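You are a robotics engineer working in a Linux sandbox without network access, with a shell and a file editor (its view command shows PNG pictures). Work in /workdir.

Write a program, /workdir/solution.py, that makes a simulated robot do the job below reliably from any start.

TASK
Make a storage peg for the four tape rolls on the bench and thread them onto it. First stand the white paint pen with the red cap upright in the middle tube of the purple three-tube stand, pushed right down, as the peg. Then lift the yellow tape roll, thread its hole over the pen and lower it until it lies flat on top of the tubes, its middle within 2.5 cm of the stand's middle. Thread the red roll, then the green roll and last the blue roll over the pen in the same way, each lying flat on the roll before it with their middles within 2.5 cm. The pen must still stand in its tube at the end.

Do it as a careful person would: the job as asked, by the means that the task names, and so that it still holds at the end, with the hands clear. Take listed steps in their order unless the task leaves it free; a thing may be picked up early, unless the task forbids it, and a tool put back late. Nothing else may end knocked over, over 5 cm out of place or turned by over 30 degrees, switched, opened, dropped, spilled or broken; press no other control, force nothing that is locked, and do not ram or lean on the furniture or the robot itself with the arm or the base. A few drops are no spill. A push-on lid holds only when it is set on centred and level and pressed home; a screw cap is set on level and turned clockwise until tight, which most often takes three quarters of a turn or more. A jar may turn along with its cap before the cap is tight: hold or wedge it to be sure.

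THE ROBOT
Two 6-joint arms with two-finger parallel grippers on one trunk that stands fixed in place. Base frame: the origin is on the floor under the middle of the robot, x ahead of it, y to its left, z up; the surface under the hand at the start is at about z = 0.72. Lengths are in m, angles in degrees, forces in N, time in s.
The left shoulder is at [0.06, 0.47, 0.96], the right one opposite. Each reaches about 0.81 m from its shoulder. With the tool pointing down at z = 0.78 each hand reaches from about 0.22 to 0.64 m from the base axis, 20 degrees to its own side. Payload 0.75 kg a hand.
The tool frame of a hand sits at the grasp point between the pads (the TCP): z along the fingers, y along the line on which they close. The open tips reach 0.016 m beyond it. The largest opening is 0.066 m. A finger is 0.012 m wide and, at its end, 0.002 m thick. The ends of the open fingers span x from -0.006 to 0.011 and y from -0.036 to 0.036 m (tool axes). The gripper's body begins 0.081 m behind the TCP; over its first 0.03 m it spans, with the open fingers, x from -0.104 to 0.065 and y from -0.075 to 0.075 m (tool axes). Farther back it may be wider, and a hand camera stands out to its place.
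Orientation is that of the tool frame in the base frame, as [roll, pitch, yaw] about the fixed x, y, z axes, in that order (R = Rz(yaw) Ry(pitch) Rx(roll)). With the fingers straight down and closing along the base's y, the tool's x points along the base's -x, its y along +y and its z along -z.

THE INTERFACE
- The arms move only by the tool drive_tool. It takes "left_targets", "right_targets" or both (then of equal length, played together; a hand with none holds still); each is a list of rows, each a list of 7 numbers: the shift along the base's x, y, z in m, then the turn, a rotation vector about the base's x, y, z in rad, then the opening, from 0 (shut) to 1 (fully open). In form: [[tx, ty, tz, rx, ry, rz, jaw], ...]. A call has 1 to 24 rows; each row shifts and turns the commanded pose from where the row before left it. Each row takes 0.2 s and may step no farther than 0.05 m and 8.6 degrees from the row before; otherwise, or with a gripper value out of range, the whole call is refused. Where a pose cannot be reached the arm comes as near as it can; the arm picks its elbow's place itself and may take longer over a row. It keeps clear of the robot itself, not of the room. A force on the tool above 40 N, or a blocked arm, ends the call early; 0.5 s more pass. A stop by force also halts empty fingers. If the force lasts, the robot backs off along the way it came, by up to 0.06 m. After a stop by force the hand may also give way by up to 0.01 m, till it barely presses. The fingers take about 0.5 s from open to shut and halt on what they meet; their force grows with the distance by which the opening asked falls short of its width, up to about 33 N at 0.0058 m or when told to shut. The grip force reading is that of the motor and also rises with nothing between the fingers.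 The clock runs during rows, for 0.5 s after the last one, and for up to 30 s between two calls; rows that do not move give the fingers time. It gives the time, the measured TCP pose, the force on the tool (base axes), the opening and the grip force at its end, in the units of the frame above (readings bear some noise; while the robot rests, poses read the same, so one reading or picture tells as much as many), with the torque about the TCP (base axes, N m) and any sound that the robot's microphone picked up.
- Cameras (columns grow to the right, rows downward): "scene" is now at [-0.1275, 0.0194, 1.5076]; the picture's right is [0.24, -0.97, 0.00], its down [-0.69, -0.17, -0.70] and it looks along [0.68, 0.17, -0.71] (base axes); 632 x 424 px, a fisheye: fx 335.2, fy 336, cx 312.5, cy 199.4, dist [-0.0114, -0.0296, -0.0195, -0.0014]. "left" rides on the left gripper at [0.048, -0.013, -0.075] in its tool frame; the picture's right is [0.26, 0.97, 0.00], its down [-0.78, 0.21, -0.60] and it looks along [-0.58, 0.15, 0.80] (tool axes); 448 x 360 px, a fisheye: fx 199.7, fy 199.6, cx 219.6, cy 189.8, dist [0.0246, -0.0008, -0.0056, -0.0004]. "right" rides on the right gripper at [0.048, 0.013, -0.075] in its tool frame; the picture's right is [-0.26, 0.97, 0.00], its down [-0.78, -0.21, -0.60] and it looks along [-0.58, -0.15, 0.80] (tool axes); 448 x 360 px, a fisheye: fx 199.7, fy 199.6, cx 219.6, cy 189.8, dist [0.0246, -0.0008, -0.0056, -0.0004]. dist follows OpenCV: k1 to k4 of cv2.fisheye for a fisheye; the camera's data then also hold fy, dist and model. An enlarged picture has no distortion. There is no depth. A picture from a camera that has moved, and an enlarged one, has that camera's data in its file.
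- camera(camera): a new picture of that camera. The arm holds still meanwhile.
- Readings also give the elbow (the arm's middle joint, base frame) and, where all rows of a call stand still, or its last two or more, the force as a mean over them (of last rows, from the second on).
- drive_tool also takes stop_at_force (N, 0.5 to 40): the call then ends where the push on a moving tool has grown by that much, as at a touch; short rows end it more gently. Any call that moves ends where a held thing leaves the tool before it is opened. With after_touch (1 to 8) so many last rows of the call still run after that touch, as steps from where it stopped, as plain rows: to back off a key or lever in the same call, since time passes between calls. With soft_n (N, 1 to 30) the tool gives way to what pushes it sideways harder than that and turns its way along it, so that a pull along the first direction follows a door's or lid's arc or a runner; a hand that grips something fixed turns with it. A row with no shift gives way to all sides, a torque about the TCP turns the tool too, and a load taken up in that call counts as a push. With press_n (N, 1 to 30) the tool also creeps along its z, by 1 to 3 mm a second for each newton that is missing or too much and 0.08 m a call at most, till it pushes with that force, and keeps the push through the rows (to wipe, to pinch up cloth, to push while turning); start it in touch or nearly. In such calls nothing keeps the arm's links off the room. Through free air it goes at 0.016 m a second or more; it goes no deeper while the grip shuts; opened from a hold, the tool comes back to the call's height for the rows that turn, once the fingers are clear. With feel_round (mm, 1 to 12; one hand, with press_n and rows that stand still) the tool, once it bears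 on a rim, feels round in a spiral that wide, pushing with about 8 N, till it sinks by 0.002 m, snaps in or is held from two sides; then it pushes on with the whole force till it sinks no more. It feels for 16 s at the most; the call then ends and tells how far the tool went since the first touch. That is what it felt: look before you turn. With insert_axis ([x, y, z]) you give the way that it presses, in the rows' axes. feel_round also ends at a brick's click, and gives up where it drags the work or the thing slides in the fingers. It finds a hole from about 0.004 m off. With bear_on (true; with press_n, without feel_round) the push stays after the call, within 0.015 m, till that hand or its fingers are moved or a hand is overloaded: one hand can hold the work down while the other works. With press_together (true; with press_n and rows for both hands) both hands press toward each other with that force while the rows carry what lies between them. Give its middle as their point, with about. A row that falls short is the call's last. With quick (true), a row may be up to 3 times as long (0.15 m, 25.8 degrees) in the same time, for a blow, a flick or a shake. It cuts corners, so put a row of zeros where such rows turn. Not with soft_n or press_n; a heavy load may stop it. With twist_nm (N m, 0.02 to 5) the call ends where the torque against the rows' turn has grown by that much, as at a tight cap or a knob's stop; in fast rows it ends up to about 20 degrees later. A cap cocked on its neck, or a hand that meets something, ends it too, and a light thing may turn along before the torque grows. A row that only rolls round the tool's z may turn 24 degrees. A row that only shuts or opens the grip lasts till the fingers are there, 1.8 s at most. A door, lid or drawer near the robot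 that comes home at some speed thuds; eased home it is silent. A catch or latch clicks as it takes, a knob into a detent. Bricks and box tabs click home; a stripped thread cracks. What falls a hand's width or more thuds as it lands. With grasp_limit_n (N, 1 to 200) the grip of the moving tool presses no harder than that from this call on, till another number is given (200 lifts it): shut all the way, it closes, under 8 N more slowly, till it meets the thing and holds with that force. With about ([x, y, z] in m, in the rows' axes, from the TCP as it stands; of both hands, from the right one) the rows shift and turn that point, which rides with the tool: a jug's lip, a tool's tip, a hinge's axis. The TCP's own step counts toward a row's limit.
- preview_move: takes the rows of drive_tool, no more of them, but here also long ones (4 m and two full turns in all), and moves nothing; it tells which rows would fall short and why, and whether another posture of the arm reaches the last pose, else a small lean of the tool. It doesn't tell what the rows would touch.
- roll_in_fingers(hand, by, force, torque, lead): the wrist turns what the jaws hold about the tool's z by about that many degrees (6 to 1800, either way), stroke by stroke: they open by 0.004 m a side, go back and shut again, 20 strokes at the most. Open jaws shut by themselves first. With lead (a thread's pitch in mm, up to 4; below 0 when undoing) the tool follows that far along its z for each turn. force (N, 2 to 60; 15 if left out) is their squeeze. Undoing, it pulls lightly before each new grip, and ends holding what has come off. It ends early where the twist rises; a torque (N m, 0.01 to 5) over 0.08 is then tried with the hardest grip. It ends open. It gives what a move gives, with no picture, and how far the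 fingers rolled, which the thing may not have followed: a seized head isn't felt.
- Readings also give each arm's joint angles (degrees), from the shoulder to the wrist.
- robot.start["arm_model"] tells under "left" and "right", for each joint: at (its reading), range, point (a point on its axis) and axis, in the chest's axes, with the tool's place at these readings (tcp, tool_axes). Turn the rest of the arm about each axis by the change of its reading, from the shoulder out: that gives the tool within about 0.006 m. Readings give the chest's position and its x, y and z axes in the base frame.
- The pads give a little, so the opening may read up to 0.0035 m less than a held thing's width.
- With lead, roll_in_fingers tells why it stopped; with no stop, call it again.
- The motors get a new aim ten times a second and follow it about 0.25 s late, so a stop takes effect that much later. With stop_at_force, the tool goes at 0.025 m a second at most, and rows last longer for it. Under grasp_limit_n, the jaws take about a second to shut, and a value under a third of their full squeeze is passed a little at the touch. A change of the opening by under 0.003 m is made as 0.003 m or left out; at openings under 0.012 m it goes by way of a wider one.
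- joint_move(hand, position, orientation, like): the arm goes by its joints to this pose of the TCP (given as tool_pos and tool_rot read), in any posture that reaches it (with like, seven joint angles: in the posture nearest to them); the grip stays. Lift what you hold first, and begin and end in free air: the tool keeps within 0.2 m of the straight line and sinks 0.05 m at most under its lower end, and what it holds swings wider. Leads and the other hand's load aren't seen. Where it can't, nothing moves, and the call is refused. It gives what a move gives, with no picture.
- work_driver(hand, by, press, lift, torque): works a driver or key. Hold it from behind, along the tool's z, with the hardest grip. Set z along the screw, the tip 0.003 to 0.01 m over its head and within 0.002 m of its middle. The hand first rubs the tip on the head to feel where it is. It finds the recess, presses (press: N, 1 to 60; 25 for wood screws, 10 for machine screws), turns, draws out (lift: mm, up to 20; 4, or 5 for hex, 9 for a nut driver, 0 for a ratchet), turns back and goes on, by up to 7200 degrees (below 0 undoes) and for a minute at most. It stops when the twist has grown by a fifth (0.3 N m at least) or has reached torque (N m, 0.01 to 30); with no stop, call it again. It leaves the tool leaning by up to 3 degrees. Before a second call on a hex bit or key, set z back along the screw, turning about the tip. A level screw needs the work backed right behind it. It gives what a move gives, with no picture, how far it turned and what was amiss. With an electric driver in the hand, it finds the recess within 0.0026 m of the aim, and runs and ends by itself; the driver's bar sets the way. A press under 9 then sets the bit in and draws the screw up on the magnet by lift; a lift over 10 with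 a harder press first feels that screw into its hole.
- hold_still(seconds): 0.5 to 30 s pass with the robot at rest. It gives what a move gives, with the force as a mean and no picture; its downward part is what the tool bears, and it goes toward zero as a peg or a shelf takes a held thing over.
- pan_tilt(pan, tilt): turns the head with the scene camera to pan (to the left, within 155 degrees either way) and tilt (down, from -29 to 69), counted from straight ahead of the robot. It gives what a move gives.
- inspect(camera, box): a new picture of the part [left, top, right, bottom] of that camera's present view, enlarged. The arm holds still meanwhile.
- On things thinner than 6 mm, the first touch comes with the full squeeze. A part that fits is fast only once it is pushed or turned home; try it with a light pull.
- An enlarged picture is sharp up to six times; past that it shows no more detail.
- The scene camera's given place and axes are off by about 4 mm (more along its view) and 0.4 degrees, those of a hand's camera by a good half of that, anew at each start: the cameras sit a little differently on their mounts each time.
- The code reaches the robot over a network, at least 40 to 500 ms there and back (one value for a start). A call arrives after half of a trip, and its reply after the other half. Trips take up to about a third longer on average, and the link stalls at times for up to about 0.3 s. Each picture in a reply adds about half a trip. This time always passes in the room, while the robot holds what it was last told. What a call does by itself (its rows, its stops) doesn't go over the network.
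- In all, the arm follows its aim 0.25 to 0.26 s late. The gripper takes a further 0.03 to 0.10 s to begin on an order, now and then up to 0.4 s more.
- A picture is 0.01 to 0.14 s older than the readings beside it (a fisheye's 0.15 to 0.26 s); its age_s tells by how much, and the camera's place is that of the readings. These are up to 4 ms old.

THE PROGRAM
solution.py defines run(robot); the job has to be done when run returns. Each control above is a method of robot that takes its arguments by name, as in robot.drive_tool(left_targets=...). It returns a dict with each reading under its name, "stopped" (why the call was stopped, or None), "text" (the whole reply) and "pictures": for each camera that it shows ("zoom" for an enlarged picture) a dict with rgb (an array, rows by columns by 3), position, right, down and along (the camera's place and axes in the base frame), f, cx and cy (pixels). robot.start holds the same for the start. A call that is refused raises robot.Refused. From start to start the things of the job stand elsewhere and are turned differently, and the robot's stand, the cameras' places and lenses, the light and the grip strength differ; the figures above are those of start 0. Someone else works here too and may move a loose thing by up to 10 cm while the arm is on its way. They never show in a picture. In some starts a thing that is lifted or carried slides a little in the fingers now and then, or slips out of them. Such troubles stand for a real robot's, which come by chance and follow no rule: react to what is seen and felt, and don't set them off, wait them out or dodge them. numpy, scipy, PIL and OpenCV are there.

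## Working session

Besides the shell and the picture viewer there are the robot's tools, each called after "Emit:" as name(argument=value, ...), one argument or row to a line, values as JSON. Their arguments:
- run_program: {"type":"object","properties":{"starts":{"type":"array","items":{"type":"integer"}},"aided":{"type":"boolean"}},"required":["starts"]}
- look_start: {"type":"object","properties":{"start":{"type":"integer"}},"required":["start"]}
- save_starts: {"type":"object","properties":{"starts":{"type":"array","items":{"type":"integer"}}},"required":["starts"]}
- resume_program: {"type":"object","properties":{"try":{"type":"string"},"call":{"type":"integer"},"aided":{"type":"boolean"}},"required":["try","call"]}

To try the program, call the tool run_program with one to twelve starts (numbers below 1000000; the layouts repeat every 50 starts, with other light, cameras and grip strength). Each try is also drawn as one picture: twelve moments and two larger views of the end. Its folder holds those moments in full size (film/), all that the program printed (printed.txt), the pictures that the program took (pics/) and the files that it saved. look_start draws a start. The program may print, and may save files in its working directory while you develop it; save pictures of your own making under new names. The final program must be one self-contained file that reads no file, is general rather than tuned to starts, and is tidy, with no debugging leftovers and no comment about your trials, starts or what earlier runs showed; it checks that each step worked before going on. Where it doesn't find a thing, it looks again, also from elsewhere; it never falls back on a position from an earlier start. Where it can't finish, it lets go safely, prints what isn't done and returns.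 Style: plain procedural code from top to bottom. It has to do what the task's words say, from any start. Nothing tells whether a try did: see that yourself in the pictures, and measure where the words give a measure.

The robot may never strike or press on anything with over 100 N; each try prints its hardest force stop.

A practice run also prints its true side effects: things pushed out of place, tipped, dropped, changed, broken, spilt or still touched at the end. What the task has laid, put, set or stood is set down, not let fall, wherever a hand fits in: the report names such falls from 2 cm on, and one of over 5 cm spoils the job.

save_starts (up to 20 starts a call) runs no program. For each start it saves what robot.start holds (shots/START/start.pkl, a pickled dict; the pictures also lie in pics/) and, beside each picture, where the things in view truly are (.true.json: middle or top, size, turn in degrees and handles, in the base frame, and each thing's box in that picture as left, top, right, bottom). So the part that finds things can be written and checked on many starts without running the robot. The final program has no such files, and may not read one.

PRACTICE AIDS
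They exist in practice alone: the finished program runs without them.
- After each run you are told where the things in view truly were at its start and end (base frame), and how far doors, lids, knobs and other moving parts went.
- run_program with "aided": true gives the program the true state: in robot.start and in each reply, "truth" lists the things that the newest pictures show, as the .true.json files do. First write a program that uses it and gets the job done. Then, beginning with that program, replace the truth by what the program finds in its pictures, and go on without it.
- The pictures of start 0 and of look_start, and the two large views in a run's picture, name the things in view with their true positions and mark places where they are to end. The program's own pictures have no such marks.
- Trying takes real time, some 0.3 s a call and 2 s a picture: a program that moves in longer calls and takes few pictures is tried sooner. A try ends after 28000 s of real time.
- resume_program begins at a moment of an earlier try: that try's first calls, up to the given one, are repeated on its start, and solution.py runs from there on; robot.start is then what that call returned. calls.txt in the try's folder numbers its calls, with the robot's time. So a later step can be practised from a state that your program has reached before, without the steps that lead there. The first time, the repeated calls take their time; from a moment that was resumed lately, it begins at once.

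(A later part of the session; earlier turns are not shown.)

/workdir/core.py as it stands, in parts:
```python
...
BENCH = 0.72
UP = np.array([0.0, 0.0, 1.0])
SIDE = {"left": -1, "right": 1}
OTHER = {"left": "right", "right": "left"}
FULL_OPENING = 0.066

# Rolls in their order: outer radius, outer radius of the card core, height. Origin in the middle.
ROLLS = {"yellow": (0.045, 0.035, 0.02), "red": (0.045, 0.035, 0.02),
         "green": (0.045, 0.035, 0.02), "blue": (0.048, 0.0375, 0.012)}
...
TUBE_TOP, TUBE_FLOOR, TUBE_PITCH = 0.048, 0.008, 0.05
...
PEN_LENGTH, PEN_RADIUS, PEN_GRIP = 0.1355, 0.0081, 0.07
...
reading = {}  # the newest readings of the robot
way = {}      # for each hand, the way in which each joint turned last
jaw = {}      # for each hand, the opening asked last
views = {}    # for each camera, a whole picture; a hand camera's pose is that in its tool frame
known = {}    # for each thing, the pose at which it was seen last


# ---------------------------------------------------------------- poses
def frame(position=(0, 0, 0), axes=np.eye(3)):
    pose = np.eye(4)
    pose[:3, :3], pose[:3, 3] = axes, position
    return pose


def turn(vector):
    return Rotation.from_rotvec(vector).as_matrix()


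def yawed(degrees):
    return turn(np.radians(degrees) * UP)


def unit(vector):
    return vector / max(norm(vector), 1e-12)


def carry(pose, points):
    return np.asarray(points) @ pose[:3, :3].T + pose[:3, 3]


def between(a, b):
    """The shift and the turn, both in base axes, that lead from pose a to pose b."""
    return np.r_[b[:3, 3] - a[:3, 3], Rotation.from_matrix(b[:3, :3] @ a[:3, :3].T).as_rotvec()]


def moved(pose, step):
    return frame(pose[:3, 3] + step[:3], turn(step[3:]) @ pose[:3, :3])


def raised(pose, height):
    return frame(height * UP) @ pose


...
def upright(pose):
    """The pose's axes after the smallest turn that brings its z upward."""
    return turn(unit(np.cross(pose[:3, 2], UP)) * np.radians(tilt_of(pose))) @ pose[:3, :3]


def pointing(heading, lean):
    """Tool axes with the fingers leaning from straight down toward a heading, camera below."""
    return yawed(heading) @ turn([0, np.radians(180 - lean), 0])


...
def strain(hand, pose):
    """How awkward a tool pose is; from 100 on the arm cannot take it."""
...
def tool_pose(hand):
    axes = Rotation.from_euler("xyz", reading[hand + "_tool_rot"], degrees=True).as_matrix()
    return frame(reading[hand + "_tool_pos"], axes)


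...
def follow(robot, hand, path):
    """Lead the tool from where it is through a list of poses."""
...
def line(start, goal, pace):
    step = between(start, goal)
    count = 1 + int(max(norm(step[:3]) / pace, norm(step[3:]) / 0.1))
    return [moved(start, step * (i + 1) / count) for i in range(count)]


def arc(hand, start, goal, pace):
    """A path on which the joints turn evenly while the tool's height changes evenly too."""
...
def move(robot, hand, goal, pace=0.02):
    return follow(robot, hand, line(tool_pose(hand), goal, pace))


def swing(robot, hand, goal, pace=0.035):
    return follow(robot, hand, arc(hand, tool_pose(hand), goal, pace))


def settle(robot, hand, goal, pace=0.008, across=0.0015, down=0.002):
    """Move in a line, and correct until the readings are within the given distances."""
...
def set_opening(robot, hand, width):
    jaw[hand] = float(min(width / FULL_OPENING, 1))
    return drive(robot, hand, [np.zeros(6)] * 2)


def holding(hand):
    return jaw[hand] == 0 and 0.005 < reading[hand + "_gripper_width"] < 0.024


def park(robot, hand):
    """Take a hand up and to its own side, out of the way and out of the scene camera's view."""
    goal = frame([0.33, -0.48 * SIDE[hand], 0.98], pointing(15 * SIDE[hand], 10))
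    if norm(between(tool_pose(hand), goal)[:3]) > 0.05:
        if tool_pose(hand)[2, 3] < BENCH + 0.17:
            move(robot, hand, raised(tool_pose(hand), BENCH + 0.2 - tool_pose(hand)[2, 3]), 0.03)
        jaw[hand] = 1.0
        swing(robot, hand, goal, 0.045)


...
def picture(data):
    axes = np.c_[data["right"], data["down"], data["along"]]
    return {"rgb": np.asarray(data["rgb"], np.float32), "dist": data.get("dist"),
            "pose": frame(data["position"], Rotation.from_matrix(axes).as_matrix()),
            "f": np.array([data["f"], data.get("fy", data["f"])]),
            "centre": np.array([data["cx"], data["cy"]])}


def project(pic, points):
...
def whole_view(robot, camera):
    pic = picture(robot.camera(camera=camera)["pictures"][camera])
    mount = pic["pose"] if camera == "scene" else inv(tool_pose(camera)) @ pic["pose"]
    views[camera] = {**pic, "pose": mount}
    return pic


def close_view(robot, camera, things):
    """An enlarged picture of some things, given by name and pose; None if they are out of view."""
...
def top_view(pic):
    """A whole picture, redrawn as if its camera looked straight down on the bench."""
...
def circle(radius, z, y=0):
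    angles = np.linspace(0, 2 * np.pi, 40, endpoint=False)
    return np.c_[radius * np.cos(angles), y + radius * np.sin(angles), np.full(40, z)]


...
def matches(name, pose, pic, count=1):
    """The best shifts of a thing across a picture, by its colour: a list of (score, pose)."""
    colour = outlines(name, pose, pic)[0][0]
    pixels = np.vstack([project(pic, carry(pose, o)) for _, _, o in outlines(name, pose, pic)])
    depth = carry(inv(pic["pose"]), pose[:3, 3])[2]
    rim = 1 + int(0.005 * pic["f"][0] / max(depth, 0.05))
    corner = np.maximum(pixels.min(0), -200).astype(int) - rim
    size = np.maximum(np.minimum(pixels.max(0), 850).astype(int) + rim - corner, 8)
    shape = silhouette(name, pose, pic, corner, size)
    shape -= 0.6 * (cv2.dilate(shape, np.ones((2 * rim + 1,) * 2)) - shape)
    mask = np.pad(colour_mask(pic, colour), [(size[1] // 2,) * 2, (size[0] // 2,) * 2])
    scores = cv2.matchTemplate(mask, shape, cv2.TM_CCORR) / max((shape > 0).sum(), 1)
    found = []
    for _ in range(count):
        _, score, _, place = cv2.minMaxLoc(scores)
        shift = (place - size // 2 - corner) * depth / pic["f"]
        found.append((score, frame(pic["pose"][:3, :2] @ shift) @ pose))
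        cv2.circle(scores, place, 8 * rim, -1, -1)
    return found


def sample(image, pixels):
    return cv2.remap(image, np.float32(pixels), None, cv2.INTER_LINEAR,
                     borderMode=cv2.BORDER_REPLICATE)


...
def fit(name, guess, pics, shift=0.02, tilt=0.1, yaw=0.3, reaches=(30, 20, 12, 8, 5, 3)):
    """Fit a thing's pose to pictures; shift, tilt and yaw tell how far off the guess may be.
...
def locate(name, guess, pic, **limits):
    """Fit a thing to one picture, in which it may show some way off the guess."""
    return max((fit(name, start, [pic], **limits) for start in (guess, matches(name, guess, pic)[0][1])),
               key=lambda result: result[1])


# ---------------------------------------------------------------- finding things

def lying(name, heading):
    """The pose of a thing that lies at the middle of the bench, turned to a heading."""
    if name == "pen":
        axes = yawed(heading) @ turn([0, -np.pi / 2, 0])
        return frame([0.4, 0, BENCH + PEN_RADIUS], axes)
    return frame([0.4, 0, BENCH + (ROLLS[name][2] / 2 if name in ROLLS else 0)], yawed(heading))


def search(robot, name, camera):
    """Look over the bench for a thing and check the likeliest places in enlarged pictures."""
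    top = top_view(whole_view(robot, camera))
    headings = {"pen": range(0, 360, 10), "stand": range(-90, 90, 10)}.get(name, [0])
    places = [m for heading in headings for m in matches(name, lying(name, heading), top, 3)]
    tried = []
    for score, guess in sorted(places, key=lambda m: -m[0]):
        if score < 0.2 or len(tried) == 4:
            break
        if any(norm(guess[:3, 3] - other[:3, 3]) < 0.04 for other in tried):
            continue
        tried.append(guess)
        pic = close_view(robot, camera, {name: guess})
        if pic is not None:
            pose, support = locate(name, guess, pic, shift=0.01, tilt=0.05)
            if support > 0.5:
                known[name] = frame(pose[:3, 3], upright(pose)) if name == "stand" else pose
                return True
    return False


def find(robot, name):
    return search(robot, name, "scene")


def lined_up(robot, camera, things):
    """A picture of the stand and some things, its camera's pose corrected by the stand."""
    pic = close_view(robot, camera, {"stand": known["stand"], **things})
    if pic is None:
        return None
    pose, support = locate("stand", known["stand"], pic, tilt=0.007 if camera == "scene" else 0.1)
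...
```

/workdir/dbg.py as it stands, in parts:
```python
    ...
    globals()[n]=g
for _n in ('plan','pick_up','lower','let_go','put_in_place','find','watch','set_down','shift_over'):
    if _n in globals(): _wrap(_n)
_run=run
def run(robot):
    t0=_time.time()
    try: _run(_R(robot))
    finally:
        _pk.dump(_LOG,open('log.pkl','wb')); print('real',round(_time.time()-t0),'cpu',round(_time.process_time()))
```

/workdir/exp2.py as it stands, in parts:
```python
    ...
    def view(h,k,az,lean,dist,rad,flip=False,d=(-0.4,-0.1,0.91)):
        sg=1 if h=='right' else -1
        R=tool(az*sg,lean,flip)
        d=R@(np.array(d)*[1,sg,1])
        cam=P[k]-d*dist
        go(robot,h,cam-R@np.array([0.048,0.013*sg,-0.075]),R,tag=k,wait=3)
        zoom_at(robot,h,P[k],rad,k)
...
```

```bash
cd /workdir && python3 - <<'E'
s=open('core.py').read()
s=s.replace("""    shape -= 0.6 * (cv2.dilate(shape, np.ones((2 * rim + 1,) * 2)) - shape)
""","""    near, far = (cv2.dilate(shape, np.ones((2 * width + 1,) * 2)) for width in (rim // 3, rim))
    shape -= far - near
""").replace("rim = 1 + int(0.005 * pic","rim = 1 + int(0.009 * pic").replace("cv2.circle(scores, place, 8 * rim, -1, -1)","cv2.circle(scores, place, 4 * rim, -1, -1)")
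open('core.py','w').write(s)
E
cat > t7.py <<'E'
import pickle,json,time,core
from core import *
np.set_printoptions(precision=1,suppress=True,linewidth=200)
t0=time.time()
for s in range(0,40):
    d=pickle.load(open(f'shots/{s}/start.pkl','rb'))
    top=top_view(picture(d['pictures']['scene']))
    out=[]
    for name in ('pen',):
        headings = {"pen": range(0, 360, 10), "stand": range(-90, 90, 10)}.get(name, [0])
        places = sorted([m for heading in headings for m in matches(name, lying(name, heading), top, 3)],key=lambda m:-m[0])
        tried=[]
        for sc,g in places:
            if any(norm(g[:3,3]-o[:3,3])<0.06 for o in tried): continue
            tried.append(g); out.append(f"{sc:.2f} {g[0,3]:.3f},{g[1,3]:.3f} h{np.degrees(np.arctan2(-g[1,2],-g[0,2])):.0f}")
            if len(tried)==4: break
    print(s,' | '.join(out))
print(time.time()-t0)
E
python3 t7.py
```

```text
0 0.83 0.786,-0.005 h-0 | 0.82 0.568,-0.005 h180 | 0.80 0.749,0.777 h40 | 0.77 0.630,-0.314 h90
1 0.79 0.581,-0.270 h90 | 0.78 0.581,-0.485 h-90 | 0.76 0.368,0.079 h-0 | 0.74 0.704,0.831 h40
2 0.79 0.647,-0.275 h90 | 0.78 0.647,-0.487 h-90 | 0.77 0.432,0.082 h-0 | 0.73 0.195,0.084 h180
3 0.82 0.573,-0.527 h-90 | 0.82 0.573,-0.312 h90 | 0.79 0.368,0.035 h-0 | 0.74 0.571,0.109 h-170
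4 0.80 0.692,0.782 h40 | 0.79 0.573,-0.309 h90 | 0.78 0.573,-0.524 h-90 | 0.74 0.365,0.037 h-0
5 0.81 0.583,-0.383 h90 | 0.78 0.697,0.708 h40 | 0.77 0.583,-0.599 h-90 | 0.75 0.373,-0.027 h-0
6 0.81 0.541,-0.366 h90 | 0.79 0.650,0.740 h40 | 0.79 0.541,-0.581 h-90 | 0.69 0.613,0.035 h90
7 0.81 0.588,-0.322 h90 | 0.80 0.375,0.030 h-0 | 0.80 0.588,-0.534 h-90 | 0.76 0.704,0.784 h40
8 0.78 0.571,-0.532 h-90 | 0.77 0.571,-0.319 h90 | 0.75 0.363,0.030 h-0 | 0.73 0.504,0.606 h-140
9 0.84 0.427,0.077 h-0 | 0.77 0.652,-0.490 h-80 | 0.75 0.766,0.834 h40 | 0.75 0.190,0.077 h180
10 0.84 0.427,0.030 h-0 | 0.82 0.642,-0.326 h90 | 0.81 0.642,-0.539 h-90 | 0.79 0.773,0.787 h40
11 0.80 0.360,0.040 h-0 | 0.77 0.687,0.787 h40 | 0.75 0.123,0.040 h180 | 0.66 0.568,-0.304 h90
12 0.81 0.637,-0.329 h90 | 0.79 0.425,0.025 h-0 | 0.79 0.637,-0.544 h-90 | 0.76 0.761,0.777 h40
13 0.81 0.709,0.678 h40 | 0.80 0.581,-0.411 h90 | 0.78 0.581,-0.626 h-90 | 0.77 0.373,-0.067 h-0
14 0.80 0.680,0.760 h40 | 0.78 0.511,0.619 h-140 | 0.71 0.133,0.032 h180 | 0.68 0.373,0.032 h-0
15 0.81 0.581,-0.270 h90 | 0.78 0.581,-0.485 h-90 | 0.78 0.714,0.834 h40 | 0.76 0.373,0.084 h-0
16 0.82 0.531,-0.327 h90 | 0.80 0.531,-0.539 h-90 | 0.75 0.657,0.779 h40 | 0.74 0.531,0.104 h-170
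17 0.94 0.739,0.708 h40 | 0.85 0.571,0.567 h-140 | 0.74 0.422,-0.020 h-0 | 0.72 0.185,-0.020 h180
18 0.80 0.709,0.789 h40 | 0.77 0.581,-0.307 h90 | 0.74 0.581,-0.524 h-90 | 0.74 0.373,0.037 h-0
19 0.77 0.571,-0.262 h90 | 0.76 0.704,0.824 h40 | 0.76 0.571,-0.480 h-90 | 0.72 0.370,0.079 h-0
20 0.80 0.635,-0.373 h90 | 0.80 0.425,-0.022 h-0 | 0.78 0.761,0.725 h40 | 0.78 0.635,-0.589 h-90
21 0.77 0.375,0.082 h-0 | 0.76 0.702,0.829 h40 | 0.75 0.138,0.082 h180 | 0.66 0.586,-0.267 h90
22 0.80 0.744,0.772 h40 | 0.80 0.625,-0.314 h90 | 0.79 0.417,0.032 h-0 | 0.77 0.625,-0.530 h-90
23 0.79 0.635,-0.275 h90 | 0.79 0.635,-0.490 h-90 | 0.77 0.756,0.831 h40 | 0.74 0.420,0.079 h-0
24 0.80 0.633,-0.369 h90 | 0.77 0.633,-0.584 h-90 | 0.76 0.754,0.730 h40 | 0.74 0.420,-0.017 h-0
25 0.89 0.365,-0.020 h-0 | 0.76 0.128,-0.020 h180 | 0.74 0.568,0.052 h-170 | 0.71 0.803,0.094 h10
26 0.79 0.536,-0.366 h90 | 0.77 0.536,-0.581 h-90 | 0.76 0.665,0.742 h40 | 0.68 0.615,-0.183 h-90
27 0.78 0.699,0.826 h40 | 0.78 0.576,-0.270 h90 | 0.78 0.576,-0.485 h-90 | 0.77 0.368,0.079 h-0
28 0.79 0.571,-0.314 h90 | 0.77 0.363,0.035 h-0 | 0.76 0.573,-0.529 h-90 | 0.74 0.697,0.782 h40
29 0.81 0.543,-0.322 h90 | 0.78 0.543,-0.537 h-90 | 0.76 0.667,0.792 h40 | 0.65 0.618,0.079 h90
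30 0.83 0.365,0.082 h-0 | 0.81 0.576,-0.270 h90 | 0.79 0.576,-0.482 h-90 | 0.75 0.130,0.082 h180
31 0.81 0.593,-0.582 h-90 | 0.79 0.378,-0.015 h-0 | 0.78 0.593,-0.366 h90 | 0.74 0.143,-0.015 h180
32 0.82 0.373,0.035 h-0 | 0.80 0.588,-0.317 h90 | 0.78 0.588,-0.532 h-90 | 0.76 0.135,0.035 h180
33 0.82 0.375,0.082 h-0 | 0.75 0.138,0.082 h180 | 0.74 0.709,0.829 h40 | 0.73 0.586,0.136 h-160
34 0.86 0.370,0.032 h-0 | 0.82 0.583,-0.322 h90 | 0.80 0.583,-0.537 h-90 | 0.75 0.135,0.032 h180
35 0.77 0.586,-0.314 h90 | 0.76 0.586,-0.527 h-90 | 0.76 0.368,0.032 h-0 | 0.74 0.694,0.782 h40
36 0.81 0.697,0.727 h40 | 0.80 0.583,-0.369 h90 | 0.77 0.583,-0.584 h-90 | 0.74 0.368,-0.022 h-0
37 0.82 0.420,0.027 h-0 | 0.81 0.638,-0.324 h90 | 0.78 0.638,-0.537 h-90 | 0.78 0.756,0.782 h40
38 0.81 0.539,-0.376 h90 | 0.80 0.539,-0.591 h-90 | 0.73 0.657,0.722 h40 | 0.69 0.534,0.072 h180
39 0.83 0.430,0.079 h-0 | 0.81 0.642,-0.272 h90 | 0.78 0.769,0.834 h40 | 0.78 0.642,-0.487 h-90
7.45703125
```

```bash
cd /workdir && cp core.py core_v0.py && python3 - <<'E'
s=open('core.py').read()
head=s[:s.index('# ---------------------------------------------------------------- finding things')]
head=head.replace('''FULL_OPENING = 0.066
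''','''FULL_OPENING, NARROW_OPENING = 0.066, 0.034
CARRY_HEIGHT = 0.92
# The front and the top of the robot's own deck.
DECK_FRONT, DECK_TOP = 0.186, 0.835
# Cross-sections of the gripper: z in the tool frame, and its extent toward +x, -x and each y.
GRIPPER_SECTIONS = [(0.016, 0.008, 0.006, 0.021), (-0.025, 0.011, 0.008, 0.024),
                    (-0.045, 0.016, 0.015, 0.031), (-0.068, 0.057, 0.018, 0.035),
                    (-0.082, 0.057, 0.025, 0.07), (-0.1, 0.05, 0.1, 0.07),
                    (-0.12, 0.04, 0.106, 0.06), (-0.14, 0.035, 0.1, 0.05), (-0.17, 0.035, 0.04, 0.04)]
GRIPPER = np.array([[(front if np.cos(a) > 0 else back) * np.cos(a), side * np.sin(a), z]
                    for z, front, back, side in GRIPPER_SECTIONS for a in np.arange(12) * np.pi / 6])
''')
head=head.replace('''known = {}    # for each thing, the pose at which it was seen last
''','''known = {}    # for each thing, the pose at which it was seen last
placed = []   # the things that are in their places on the stand
''')
head=head.replace('''def park(robot, hand):
    """Take a hand up and to its own side, out of the way and out of the scene camera's view."""
    goal = frame([0.33, -0.48 * SIDE[hand], 0.98], pointing(15 * SIDE[hand], 10))
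    if norm(between(tool_pose(hand), goal)[:3]) > 0.05:
        if tool_pose(hand)[2, 3] < BENCH + 0.17:
            move(robot, hand, raised(tool_pose(hand), BENCH + 0.2 - tool_pose(hand)[2, 3]), 0.03)
        jaw[hand] = 1.0
        swing(robot, hand, goal, 0.045)
''','''def at_height(pose, height):
    return raised(pose, max(height - pose[2, 3], 0))


def travel(robot, hand, goal, pace=0.04, height=CARRY_HEIGHT):
    """Go straight up, and then across to above a goal, clear of the things on the bench."""
    start = at_height(tool_pose(hand), height)
    rise = line(tool_pose(hand), start, pace / 2) if tool_pose(hand)[2, 3] < height - 0.01 else []
    return follow(robot, hand, rise + arc(hand, start, at_height(goal, height), pace))


def park(robot, hand):
    """Take a hand up and to its own side, out of the way and out of the scene camera's view."""
    goal = frame([0.33, -0.48 * SIDE[hand], 0.98], pointing(15 * SIDE[hand], 10))
    if norm(between(tool_pose(hand), goal)[:3]) > 0.05:
        travel(robot, hand, goal)
''').replace('''def swing(robot, hand, goal, pace=0.035):
    return follow(robot, hand, arc(hand, tool_pose(hand), goal, pace))


''','')
tail='''# ---------------------------------------------------------------- finding things

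def lying(name, heading, x=0.4, y=0):
    """The pose of a thing that lies on the bench with its middle at x, y, turned to a heading."""
    if name == "pen":
        middle = frame([x, y, BENCH + PEN_RADIUS], yawed(heading) @ turn([0, -np.pi / 2, 0]))
        return middle @ frame(-PEN_LENGTH / 2 * UP)
    return frame([x, y, BENCH + (ROLLS[name][2] / 2 if name in ROLLS else 0)], yawed(heading))


def barrel_shows(pose, pic):
    """The share of the pen's barrel that is whiter than the bench on both sides of it."""
    points = [[0, y, z] for y in (0, -0.018, 0.018) for z in np.linspace(0.008, 0.068, 10)]
    colours = sample(pic["rgb"], project(pic, carry(pose, points)).reshape(3, 10, 2))
    tint = np.ptp(colours, axis=2) / (colours.max(2) + 1)
    blue = colours[..., 2] / (colours[..., 0] + 1)
    return np.mean((tint[0] < 0.2) & (blue[0] > blue[1:].max(0) + 0.02))


def candidates(name, top):
    """The likeliest poses of a thing in a top view of the bench, the best first."""
    headings = {"pen": range(0, 360, 5), "stand": range(-90, 90, 10)}.get(name, [0])
    scored = [(score * (barrel_shows(pose, top) if name == "pen" else 1), pose)
              for heading in headings for score, pose in matches(name, lying(name, heading), top, 6)]
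    poses = []
    for score, pose in sorted(scored, key=lambda match: -match[0]):
        if score > 0.2 and all(norm(between(pose, other)[:3]) > 0.05 for other in poses):
            poses.append(pose)
    return poses[:3]


def search(robot, name, camera):
    """Look over the bench for a thing and check the likeliest places in enlarged pictures."""
    top = top_view(whole_view(robot, camera))
    for other in ROLLS:
        score, pose = matches(other, lying(other, 0), top)[0]
        if camera == "scene" and other not in placed and score > 0.5:
            known[other] = pose
    for guess in candidates(name, top):
        pic = close_view(robot, camera, {name: guess})
        if pic is not None:
            pose, support = locate(name, guess, pic, shift=0.01, tilt=0.01 if name == "stand" else 0.1)
            if support > 0.45:
                known[name] = pose
                return True
    return False


def find(robot, name):
    """Search with the scene camera, and then with the hands' cameras from several places."""
    if search(robot, name, "scene"):
        return True
    for x, y in ((0.33, 0.08), (0.45, 0.12), (0.38, 0.4)):
        for hand in ("right", "left"):
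            travel(robot, hand, frame([x, -y * SIDE[hand], 0.93], pointing(20 * SIDE[hand], -15)))
            found = search(robot, name, hand)
            park(robot, hand)
            if found:
                return True
    return search(robot, name, "scene")


def lined_up(robot, camera, things):
    """A picture of the stand and some things, its camera's pose corrected by the stand."""
    pic = close_view(robot, camera, {"stand": known["stand"], **things})
    if pic is None:
        return None
    pose, support = locate("stand", known["stand"], pic, tilt=0.007 if camera == "scene" else 0.1)
    if support < 0.25:
        return None
    pic["pose"] = known["stand"] @ inv(pose) @ pic["pose"]
    return pic


def measure(robot, name, guess, cameras):
    """The pose of a thing on or over the stand, or None if it does not show there."""
    pics = [lined_up(robot, camera, {name: guess}) for camera in cameras]
    pics = [pic for pic in pics if pic is not None]
    if not pics:
        return None
    starts = [guess] + [matches(name, guess, pic)[0][1] for pic in pics]
    pose, support = max((fit(name, start, pics, tilt=0.2) for start in starts), key=lambda r: r[1])
    return pose if support > 0.25 else None


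# ---------------------------------------------------------------- grips and places

def grip_on(name, lean, side):
    """The tool's pose in the frame of a thing that it holds.

    Side tells on which side a roll is held by its wall, or which way round the pen is held.
    """
    if name == "pen":
        axes = turn([0, np.pi / 2, 0]) @ pointing(0, lean) @ yawed(90 - 90 * side)
        tip = np.array([0.0005 - PEN_RADIUS, 0, PEN_GRIP])
        return frame(tip - axes @ [0.006 * side, 0, 0.016], axes)
    radius, core, height = ROLLS[name]
    axes = pointing(0, lean)
    tip = np.array([0.2 * height * np.tan(np.radians(lean)), side * (radius + core - 0.005) / 2,
                    0.002 - height / 2])
    return frame(tip - axes @ [0.006, 0, 0.016], axes)


def seat(name):
    """Where a thing's origin is to end."""
    if name == "pen":
        return carry(known["stand"], TUBE_FLOOR * UP)
    heights = [size[2] for size in ROLLS.values()][:list(ROLLS).index(name) + 1]
    return carry(known["stand"], (TUBE_TOP + sum(heights) - heights[-1] / 2) * UP)


def over_stand(name):
    """Where a thing's origin waits, clear of the stand and the pen, before it is lowered."""
    height = TUBE_TOP + 0.035 if name == "pen" else TUBE_FLOOR + PEN_LENGTH + 0.04
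    return carry(known["stand"], height * UP)


def lie_of(name, pose, heading):
    """A lying thing's frame for a grip: a roll's x to the heading, the pen's x upward."""
    side = unit(np.cross(pose[:3, 2], UP if name == "pen" else yawed(heading)[:, 0]))
    return frame(pose[:3, 3], np.c_[np.cross(side, pose[:3, 2]), side, pose[:3, 2]])


def hover(grasp, back, height):
    return raised(grasp @ frame(-back * UP), height)


def posts(name, pose):
    """A thing as a few upright posts: the middle of each one's top, and their radius."""
    if name == "stand":
        return carry(pose, [[0, y, TUBE_TOP] for y in (-0.045, 0, 0.045)]), 0.04
    if name == "pen":
        return carry(pose, np.outer(np.linspace(0.01, 0.13, 6), UP)) + PEN_RADIUS * UP, 0.013
    return carry(pose, [ROLLS[name][2] / 2 * UP]), ROLLS[name][0]


def gap_to(points, names):
    """The least distance of some points from the named things."""
    gaps = [1.0]
    for tops, radius in (posts(name, known[name]) for name in names):
        apart = points[:, None] - tops
        gaps.append(np.maximum(norm(apart[..., :2], axis=2) - radius, apart[..., 2]).min())
    return min(gaps)


def trouble(hand, pose, names):
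    """How awkward a tool pose is and how close to the deck and the named things; 100 is too much."""
    points = carry(pose, GRIPPER)
    deck = np.maximum(points[:, 0] - DECK_FRONT, points[:, 2] - DECK_TOP).min() - 0.008
    gap = min(deck, gap_to(points, names))
    beyond = np.max((points[:, 0] - pose[0, 3])[points[:, 2] < BENCH + 0.1], initial=0)
    return (strain(hand, pose) + (max(0.02 - gap, 0) / 0.012) ** 2 + 100 * (gap < 0)
            + (max(beyond - 0.04, 0) / 0.03) ** 2)


def best_pick(name, pose, hand, grip):
    """The trouble of taking a lying thing by a grip, and the heading at which it is least."""
    others = [other for other in known if other != name]
    options = []
    for heading in [0] if name == "pen" else SIDE[hand] * np.arange(-40, 111, 10):
        grasp = lie_of(name, pose, heading) @ grip
        options.append((trouble(hand, grasp, others) + trouble(hand, hover(grasp, 0.03, 0.04), others)
                        + strain(hand, at_height(grasp, CARRY_HEIGHT)), heading))
    return min(options)


def best_put(name, hand, grip):
    """The trouble of bringing a held thing to its seat, and its axes with which it is least."""
    others = [other for other in known if other not in ("stand", name, *placed)]
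    facing = np.degrees(np.arctan2(grip[1, 2], grip[0, 2]))
    options = []
    for heading in np.arange(20, 111, 5):
        axes = yawed(SIDE[hand] * heading - facing)
        options.append((trouble(hand, frame(seat(name), axes) @ grip, others)
                        + strain(hand, frame(over_stand(name), axes) @ grip)
                        + ((heading - 65) / 50) ** 2, axes))
    return min(options, key=lambda option: option[0])


def ways_to_seat(name):
    """Each hand and grip that can bring a thing to its seat: trouble, hand, grip, its axes there."""
    ways = []
    for hand in SIDE:
        for lean in (30, 35, 40) if name == "pen" else (40, 45, 50):
            for side in (1, -1) if name == "pen" else (-SIDE[hand],):
                grip = grip_on(name, lean, side)
                cost, axes = best_put(name, hand, grip)
                if cost < 100:
                    ways.append((cost + abs(lean - 40) / 10, hand, grip, axes))
    return ways


def plan(name, pose, ways):
    """The best way to take a thing from a pose to its seat: trouble, hand, grip, heading, axes."""
    options = [(np.inf, None, None, None, None)]
    for cost, hand, grip, axes in ways:
        more, heading = best_pick(name, pose, hand, grip)
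        options.append((cost + more, hand, grip, heading, axes))
    return min(options, key=lambda option: option[0])


def plan_shift(name, ways):
    """A way to lay a thing where it can be taken well: hand, grip, heading and its new pose."""
    others = [other for other in known if other != name]
    front = min(known[other][0, 3] for other in others)
    spots = [lying(name, heading, x, y) for x in np.arange(front + 0.01, known["stand"][0, 3], 0.025)
             for y in np.arange(-0.3, 0.31, 0.03)
             for heading in (range(-90, 91, 30) if name == "pen" else [0])]
    start = posts(name, known[name])[0].mean(0)
    options = []
    for spot in spots:
        points, radius = posts(name, spot)
        gap = gap_to(points * [1, 1, 0], others) - radius
        if gap > 0.012:
            options.append((10 * norm(points.mean(0) - start) + (max(0.04 - gap, 0) / 0.015) ** 2, spot))
    picks = [(*best_pick(name, known[name], hand, grip), hand, grip) for hand in SIDE
             for grip in (grip_on(name, lean, side) for lean in (0, 25) for side in (1, -1))]
    best = (100, None)
    for cost, spot in sorted(options, key=lambda option: option[0]):
        if cost > best[0]:
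            break
        cost += plan(name, spot, ways)[0]
        for more, heading, hand, grip in picks:
            if cost + more < best[0]:
                put, turned = best_pick(name, spot, hand, grip)
                if cost + more + put < best[0]:
                    best = (cost + more + put, (hand, grip, heading, lie_of(name, spot, turned)))
    return best[1]


def watch(robot, hand):
    """Bring a hand's camera to where it sees the stand past its open fingers."""
    target = carry(known["stand"], 0.075 * UP)
    options = []
    for heading in SIDE[hand] * np.arange(50, 111, 10):
        axes = pointing(heading, 45)
        eye = target - 0.27 * axes @ unit(np.array([-0.06, -0.02 * SIDE[hand], 1]))
        goal = frame(eye - axes @ views[hand]["pose"][:3, 3], axes)
        options.append((strain(hand, goal) + ((abs(heading) - 70) / 50) ** 2, goal))
    jaw[hand] = 1.0
    return travel(robot, hand, min(options, key=lambda option: option[0])[1])


# ---------------------------------------------------------------- the steps

def pick_up(robot, name, hand, grip, heading):
    """Close in on a lying thing by the hand's own camera and grip it."""
    pose = lie_of(name, known[name], heading)
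    jaw[hand] = 1.0
    if not travel(robot, hand, hover(pose @ grip, 0.04, 0)):
        return False
    for back, height in ((0.04, 0.05), (0.015, 0.025)):
        if not settle(robot, hand, hover(pose @ grip, back, height), 0.02, 0.005, 0.006):
            return False
        pic = close_view(robot, hand, {name: pose})
        if pic is None:
            return False
        pose, support = locate(name, pose, pic)
        if support < 0.35:
            return False
        pose = lie_of(name, pose, heading)
    set_opening(robot, hand, NARROW_OPENING)
    if not (settle(robot, hand, hover(pose @ grip, 0.01, 0.015)) and settle(robot, hand, pose @ grip)):
        return False
    set_opening(robot, hand, 0)
    return holding(hand)


def let_go(robot, hand):
    """Open a little and draw the fingers out."""
    set_opening(robot, hand, NARROW_OPENING)
    move(robot, hand, hover(tool_pose(hand), 0.04, 0.04), 0.008)


def lay_down(robot, hand, goal, height=CARRY_HEIGHT):
    """Carry a held thing until the tool is at a goal, at which the thing rests on the bench."""
    if travel(robot, hand, goal, 0.025, height) and settle(robot, hand, raised(goal, 0.02), 0.015):
        move(robot, hand, raised(goal, -0.003), 0.005)
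    let_go(robot, hand)


def shift_over(robot, name, ways):
    """Lay a thing elsewhere on the bench, since no hand can take it to its seat from where it is."""
    shift = plan_shift(name, ways)
    if shift is None:
        return
    hand, grip, heading, spot = shift
    if pick_up(robot, name, hand, grip, heading):
        error = between(lie_of(name, known[name], heading) @ grip, tool_pose(hand))
        lay_down(robot, hand, moved(spot @ grip, error), BENCH + 0.1)
    else:
        let_go(robot, hand)


def next_height(name, height, miss):
    """The height over its seat to which a held thing may go next, given its miss sideways."""
    if name == "pen":
        mouth = TUBE_TOP - TUBE_FLOOR
        if height < mouth - 0.005:
            return -0.003
        if miss < 0.0013 and mouth + 0.001 < height < mouth + 0.012:
            return mouth - 0.014
        return mouth + (0.006 if miss < 0.006 else 0.018)
    clear = over_stand(name)[2] - seat(name)[2]
    if height > clear - 0.03 and miss > 0.006:
        return clear - 0.008
    return -0.002 if miss < 0.003 and height < 0.015 else 0.008


def lower(robot, name, hand, grip):
    """Steer a held thing down onto its seat, measuring it before each move."""
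    pose = tool_pose(hand) @ inv(grip)
    for _ in range(14):
        pose = measure(robot, name, pose, (OTHER[hand], "scene"))
        if pose is None:
            return False
        grip = inv(pose) @ tool_pose(hand)
        offset = pose[:3, 3] - seat(name)
        if offset[2] < 0.002 and norm(offset[:2]) < 0.004:
            return True
        height = next_height(name, offset[2], norm(offset[:2]))
        goal = frame(seat(name) + height * UP, upright(pose)) @ grip
        if not (settle(robot, hand, goal) if height > 0 else move(robot, hand, goal, 0.005)):
            return False
        pose = tool_pose(hand) @ inv(grip)
    return False


def put_in_place(robot, name):
    if not (find(robot, "stand") and find(robot, name)):
        return False
    ways = ways_to_seat(name)
    cost, hand, grip, heading, axes = plan(name, known[name], ways)
    if cost >= 100:
        shift_over(robot, name, ways)
        return False
    if not pick_up(robot, name, hand, grip, heading):
        let_go(robot, hand)
        return False
    source, goal = tool_pose(hand), frame(over_stand(name), axes) @ grip
    if not (travel(robot, hand, goal, 0.025, goal[2, 3]) and watch(robot, OTHER[hand])
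            and lower(robot, name, hand, grip)):
        if holding(hand):
            lay_down(robot, hand, source)
        return False
    let_go(robot, hand)
    park(robot, hand)
    pose = measure(robot, name, frame(seat(name)), (OTHER[hand], "scene"))
    if pose is None:
        return False
    known[name] = pose
    return True


def run(robot):
    reading.update(robot.start)
    for hand in SIDE:
        way[hand], jaw[hand] = np.zeros(6), 1.0
        whole_view(robot, hand)
        park(robot, hand)
    reading.update(robot.pan_tilt(pan=3, tilt=54))
    for name in ("pen", *ROLLS):
        for _ in range(3):
            done = put_in_place(robot, name)
            for hand in SIDE:
                park(robot, hand)
            if done:
                placed.append(name)
                break
        else:
            print("Not done:", name)
            return
    print("Done.")
'''
open('core.py','w').write(head+tail)
E
cat > t7.py <<'E'
import pickle,json,time,core
from core import *
np.set_printoptions(precision=1,suppress=True,linewidth=200)
t0=time.time()
for s in range(0,40):
    d=pickle.load(open(f'shots/{s}/start.pkl','rb'))
    top=top_view(picture(d['pictures']['scene']))
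    print(s,' | '.join(f"{barrel_shows(g,top):.1f} {g[0,3]:.3f},{g[1,3]:.3f} h{np.degrees(np.arctan2(-g[1,2],-g[0,2])):.0f}" for g in candidates('pen',top)))
print(time.time()-t0)
for sd in (1,-1): print(grip_on('pen',35,sd).round(3)*1000,(lying('pen',0)@grip_on('pen',35,sd)).round(3)*1000)
E
python3 t7.py
```

```text
0 1.0 0.421,0.035 h-0 | 1.0 0.856,0.131 h-0 | 0.5 0.780,0.018 h15
1 0.9 0.369,0.079 h-0 | 0.6 0.674,-0.091 h-80 | 0.6 0.281,-0.122 h-90
2 0.9 0.431,0.082 h-0 | 0.7 0.739,0.076 h-105 | 0.6 0.799,0.069 h15
3 1.0 0.369,0.035 h-0 | 0.7 0.677,-0.127 h-75 | 0.6 0.723,0.022 h15
4 1.0 0.366,0.037 h-0 | 0.6 0.725,0.003 h5 | 0.6 0.649,0.028 h-110
5 0.9 0.369,-0.027 h-0 | 0.8 0.690,0.013 h75 | 0.8 0.664,-0.049 h-110
6 0.7 0.633,-0.025 h-100 | 0.6 0.643,0.028 h75
7 1.0 0.374,0.030 h-0 | 0.8 0.286,-0.167 h-90 | 0.5 0.681,-0.134 h-80
8 0.9 0.361,0.030 h-0 | 0.8 0.672,0.070 h75 | 0.7 0.660,0.011 h-105
9 1.0 0.428,0.077 h-0 | 0.7 0.511,-0.016 h25 | 0.6 0.334,-0.136 h-100
10 1.0 0.428,0.030 h-0 | 0.6 0.854,0.151 h15 | 0.4 0.413,-0.038 h70
11 0.9 0.359,0.040 h-0 | 0.7 0.665,0.030 h-100 | 0.4 0.325,0.078 h60
12 0.9 0.423,0.025 h-0 | 0.6 0.790,0.013 h15
13 1.0 0.374,-0.067 h-0 | 0.5 0.742,-0.098 h5 | 0.3 0.137,-0.067 h180
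14 1.0 0.371,0.032 h-0 | 0.8 0.450,-0.100 h-5 | 0.8 0.735,0.020 h15
15 1.0 0.376,0.084 h-0 | 0.7 0.687,0.122 h75 | 0.7 0.735,0.067 h15
16 0.7 0.629,-0.138 h-80 | 0.4 0.761,0.164 h20 | 0.6 0.687,0.004 h10
17 1.0 0.423,-0.020 h-0 | 0.7 0.700,0.758 h75 | 0.7 0.737,0.018 h75
18 0.9 0.374,0.037 h-0 | 0.6 0.812,0.177 h20 | 0.7 0.664,0.033 h-110
19 0.9 0.369,0.079 h-0 | 0.7 0.599,-0.090 h-95 | 0.5 0.803,0.216 h20
20 1.0 0.426,-0.022 h-0 | 0.7 0.726,-0.033 h-105 | 0.5 0.731,-0.188 h-80
21 0.9 0.371,0.082 h-0 | 0.6 0.672,0.073 h-105 | 0.4 0.148,0.031 h-155
22 1.0 0.416,0.032 h-0 | 0.8 0.333,-0.181 h-80 | 0.6 0.856,0.140 h5
23 1.0 0.421,0.079 h-0 | 0.9 0.856,0.178 h-0 | 0.9 0.742,0.140 h75
24 1.0 0.423,-0.017 h-0 | 1.0 0.856,0.088 h5 | 0.8 0.721,-0.043 h-105
25 1.0 0.364,-0.020 h-0 | 0.6 0.716,0.193 h80
26 0.6 0.627,-0.038 h-105 | 0.5 0.765,0.112 h15 | 0.4 0.309,-0.085 h70
27 1.0 0.369,0.079 h-0 | 0.3 0.576,-0.483 h-90
28 1.0 0.364,0.035 h-0 | 0.6 0.275,-0.166 h-95 | 0.9 0.662,0.024 h-105
29 0.6 0.650,0.075 h75 | 0.6 0.627,0.028 h-110 | 0.5 0.350,-0.175 h-60
30 1.0 0.366,0.082 h-0 | 0.8 0.725,0.069 h15 | 0.4 0.800,0.219 h20
31 1.0 0.379,-0.015 h-0 | 0.8 0.679,-0.033 h-105 | 0.6 0.653,-0.179 h-75
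32 1.0 0.374,0.035 h-0 | 0.7 0.731,0.257 h80 | 0.4 0.817,0.166 h15
33 1.0 0.376,0.082 h-0 | 0.6 0.535,0.069 h165 | 0.6 0.751,0.061 h10
34 1.0 0.371,0.032 h-0 | 0.5 0.815,0.167 h20 | 0.4 0.135,0.043 h175
35 1.0 0.369,0.032 h-0 | 0.7 0.682,0.075 h75 | 0.7 0.667,0.026 h-105
36 1.0 0.371,-0.022 h-0 | 0.8 0.819,0.088 h5 | 0.4 0.693,0.736 h45
37 1.0 0.421,0.027 h-0 | 0.5 0.337,-0.024 h85 | 0.5 0.731,-0.136 h-80
38 0.4 0.749,0.147 h40
39 1.0 0.431,0.079 h-0 | 0.6 0.854,0.203 h15 | 0.8 0.734,0.071 h-105
20.056652307510376
[[-574.    0. -819.    9.]
 [   0. 1000.    0.    0.]
 [ 819.    0. -574.   74.]
 [   0.    0.    0. 1000.]] [[-819.    0.  574.  393.]
 [   0. 1000.    0.    0.]
 [-574.    0. -819.  737.]
 [   0.    0.    0. 1000.]]
[[  574.     0.  -819.     9.]
 [    0. -1000.     0.     0.]
 [ -819.    -0.  -574.    74.]
 [    0.     0.     0.  1000.]] [[  819.     0.   574.   393.]
 [    0. -1000.     0.     0.]
 [  574.     0.  -819.   737.]
 [    0.     0.     0.  1000.]]
```

```bash
cd /workdir && python3 - <<'E'
s=open('dbg.py').read()
s=s.replace("('plan','pick_up','lower','let_go','put_in_place','find','watch','set_down','shift_over')","('pick_up','lower','let_go','put_in_place','find','watch','lay_down','shift_over','plan_shift')")
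s=s.replace("_run=run\n","""_pick_up=pick_up
def pick_up(robot,name,hand,grip,heading):
    print('GRIP',name,hand,'z',grip[:3,2].round(2).tolist(),'x',grip[:3,0].round(2).tolist(),'heading',heading,'cost',round(best_pick(name,known[name],hand,grip)[0],1))
    return _pick_up(robot,name,hand,grip,heading)
_run=run
""")
s=s.replace("print('real',round(_time.time()-t0),'cpu',round(_time.process_time()))","print('real',round(_time.time()-t0),'cpu',round(_time.process_time()))\n        print('\\n'.join(['.'*70]*18))")
open('dbg.py','w').write(s)
E
cat core.py dbg.py > solution.py
```

```text
(no output)
```

Emit:
run_program(
  starts=[0],
  aided=true,
)

```text
start 0: the program ran to its end; ended at 261 s after 184 calls; force stops 0; side effects: none; picture: runs/011_start0/film.png
truly, at the start (base frame, m): paint pen middle [0.359, 0.03, 0.728], turned -90.0 degrees; paint pen stand middle well top [0.523, 0.036, 0.728], turned 90.0 degrees; tape roll middle [0.449, 0.213, 0.73], turned -5.0 degrees; assembly bench top [0.71, 0.0, 0.72], turned 0.0 degrees; tape roll middle [0.358, -0.074, 0.73], turned 88.0 degrees; tape roll middle [0.476, 0.35, 0.73], turned -88.0 degrees; masking tape middle [0.477, -0.171, 0.726], turned -6.0 degrees; paint pen cap middle [0.305, 0.03, 0.728], turned -90.0 degrees; paint pen stand middle [0.523, 0.036, 0.744], turned 90.0 degrees; paint pot cap middle [0.675, 0.275, 0.772], turned -92.0 degrees; printed mount middle [0.61, 0.165, 0.729], turned -88.0 degrees; printed vase middle [0.651, 0.421, 0.765], turned 20.0 degrees; paint pot middle [0.675, 0.275, 0.747], turned -92.0 degrees; idler wheel middle [0.612, -0.05, 0.729], turned -88.0 degrees; ball bearing middle [0.605, -0.135, 0.723], turned -92.0 degrees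; printed mount middle [0.67, 0.17, 0.729], turned -95.0 degrees
truly, at the end (base frame, m): paint pen middle [0.517, 0.033, 0.79], turned 16.0 degrees; paint pen stand middle well top [0.523, 0.036, 0.728], turned 90.0 degrees; tape roll middle [0.524, 0.033, 0.778], turned -114.0 degrees; assembly bench top [0.71, 0.0, 0.72], turned 0.0 degrees; tape roll middle [0.526, 0.036, 0.798], turned 32.0 degrees; tape roll middle [0.522, 0.037, 0.818], turned -102.0 degrees; masking tape middle [0.523, 0.037, 0.834], turned 79.0 degrees; game turret middle [0.54, 0.65, 0.748], turned -95.0 degrees; game turret middle [0.48, 0.71, 0.748], turned -88.0 degrees; sponge middle [0.44, -0.73, 0.736]; printed vase middle [0.652, 0.53, 0.765], turned 0.0 degrees; printed vase middle [0.651, 0.421, 0.765], turned 20.0 degrees; leather key tag middle [0.63, -0.43, 0.722], turned -88.0 degrees; paint pen middle [0.54, -0.711, 0.728], turned 0.0 degrees; badge front middle [0.612, -0.335, 0.723], turned -88.0 degrees; test cube middle [0.63, -0.62, 0.73], turned -88.0 degrees
truly, parts that move: insert press power switch turns from 0 (shut) to 24 (open) degrees: -0 at the start, -0 to -0 on the way, -0 at the end; insert press ram slides from 0 (shut) to 58 (open) mm: -0 at the start, -0 to -0 on the way, -0 at the end
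 2.] tilt 1
   #176 t248.5 r n1 p[0.5476, 0.0108, 0.8503] q[44, 52, 0, 57, 6, 31, -10] F[-7.1, -8.0, 6.3] w0.0076
 #177 locate stand sup 0.46 [516.2  44.2 713.3] ax[-0.7 -1.9 57.3] d[-4.9  5.8 -3.6  2.  -0.4 -2.2]
 #178 locate stand sup 0.65 [521.1  38.5 716.9] ax[-0.4  0.1 57.3] d[ 0.   0.  -0.1  0.  -0.1  0. ]
MEASURE blue sup 0.79 off [1.1 1.4 0.6] ax [ 0.1 -1.2] dguess [ 0.3 -0.1 -0.2] TRUE [0. 1. 1.] tilt 1
<lower True
>let_go ['right'] call 178
   #179 t250.8 r n2 p[0.5468, 0.0102, 0.8476] q[44, 52, 0, 57, 6, 32, -10] F[-4.5, -5.4, 4.0] w0.0346
   #180 t253.6 r n10 p[0.5282, -0.0076, 0.9122] q[44, 42, 0, 64, 5, 36, -10] F[18.4, 18.0, -3.6] w0.0346
<let_go None
   #181 t257.1 r n14 p[0.3341, -0.4771, 0.9943] q[-4, -21, 0, 125, 4, 66, -21] F[12.5, 0.2, 0.9] w0.0346
 #182 locate stand sup 0.49 [515.9  44.2 713.5] ax[-0.7 -1.8 57.3] d[-5.1  5.7 -3.5  1.9 -0.3 -2.2]
 #183 locate stand sup 0.64 [520.8  38.4 717.2] ax[-0.4  0.1 57.3] d[-0.3  0.   0.2  0.  -0.1  0. ]
MEASURE blue sup 0.97 off [0.3 0.9 0.2] ax [0.5 0.2] dguess [0.3 0.9 0.2] TRUE [0. 1. 0.] tilt 0
<put_in_place True
   #184 t260.8 l n10 p[0.3273, 0.4772, 0.9866] q[-4, -21, 0, 126, 3, 66, -21] F[12.5, 0.8, 1.1] w0.0659
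Done.
real 455 cpu 16
......................................................................
......................................................................
......................................................................
......................................................................
......................................................................
......................................................................
......................................................................
......................................................................
......................................................................
......................................................................
......................................................................
......................................................................
......................................................................
......................................................................
......................................................................
......................................................................
......................................................................
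......................................................................
```

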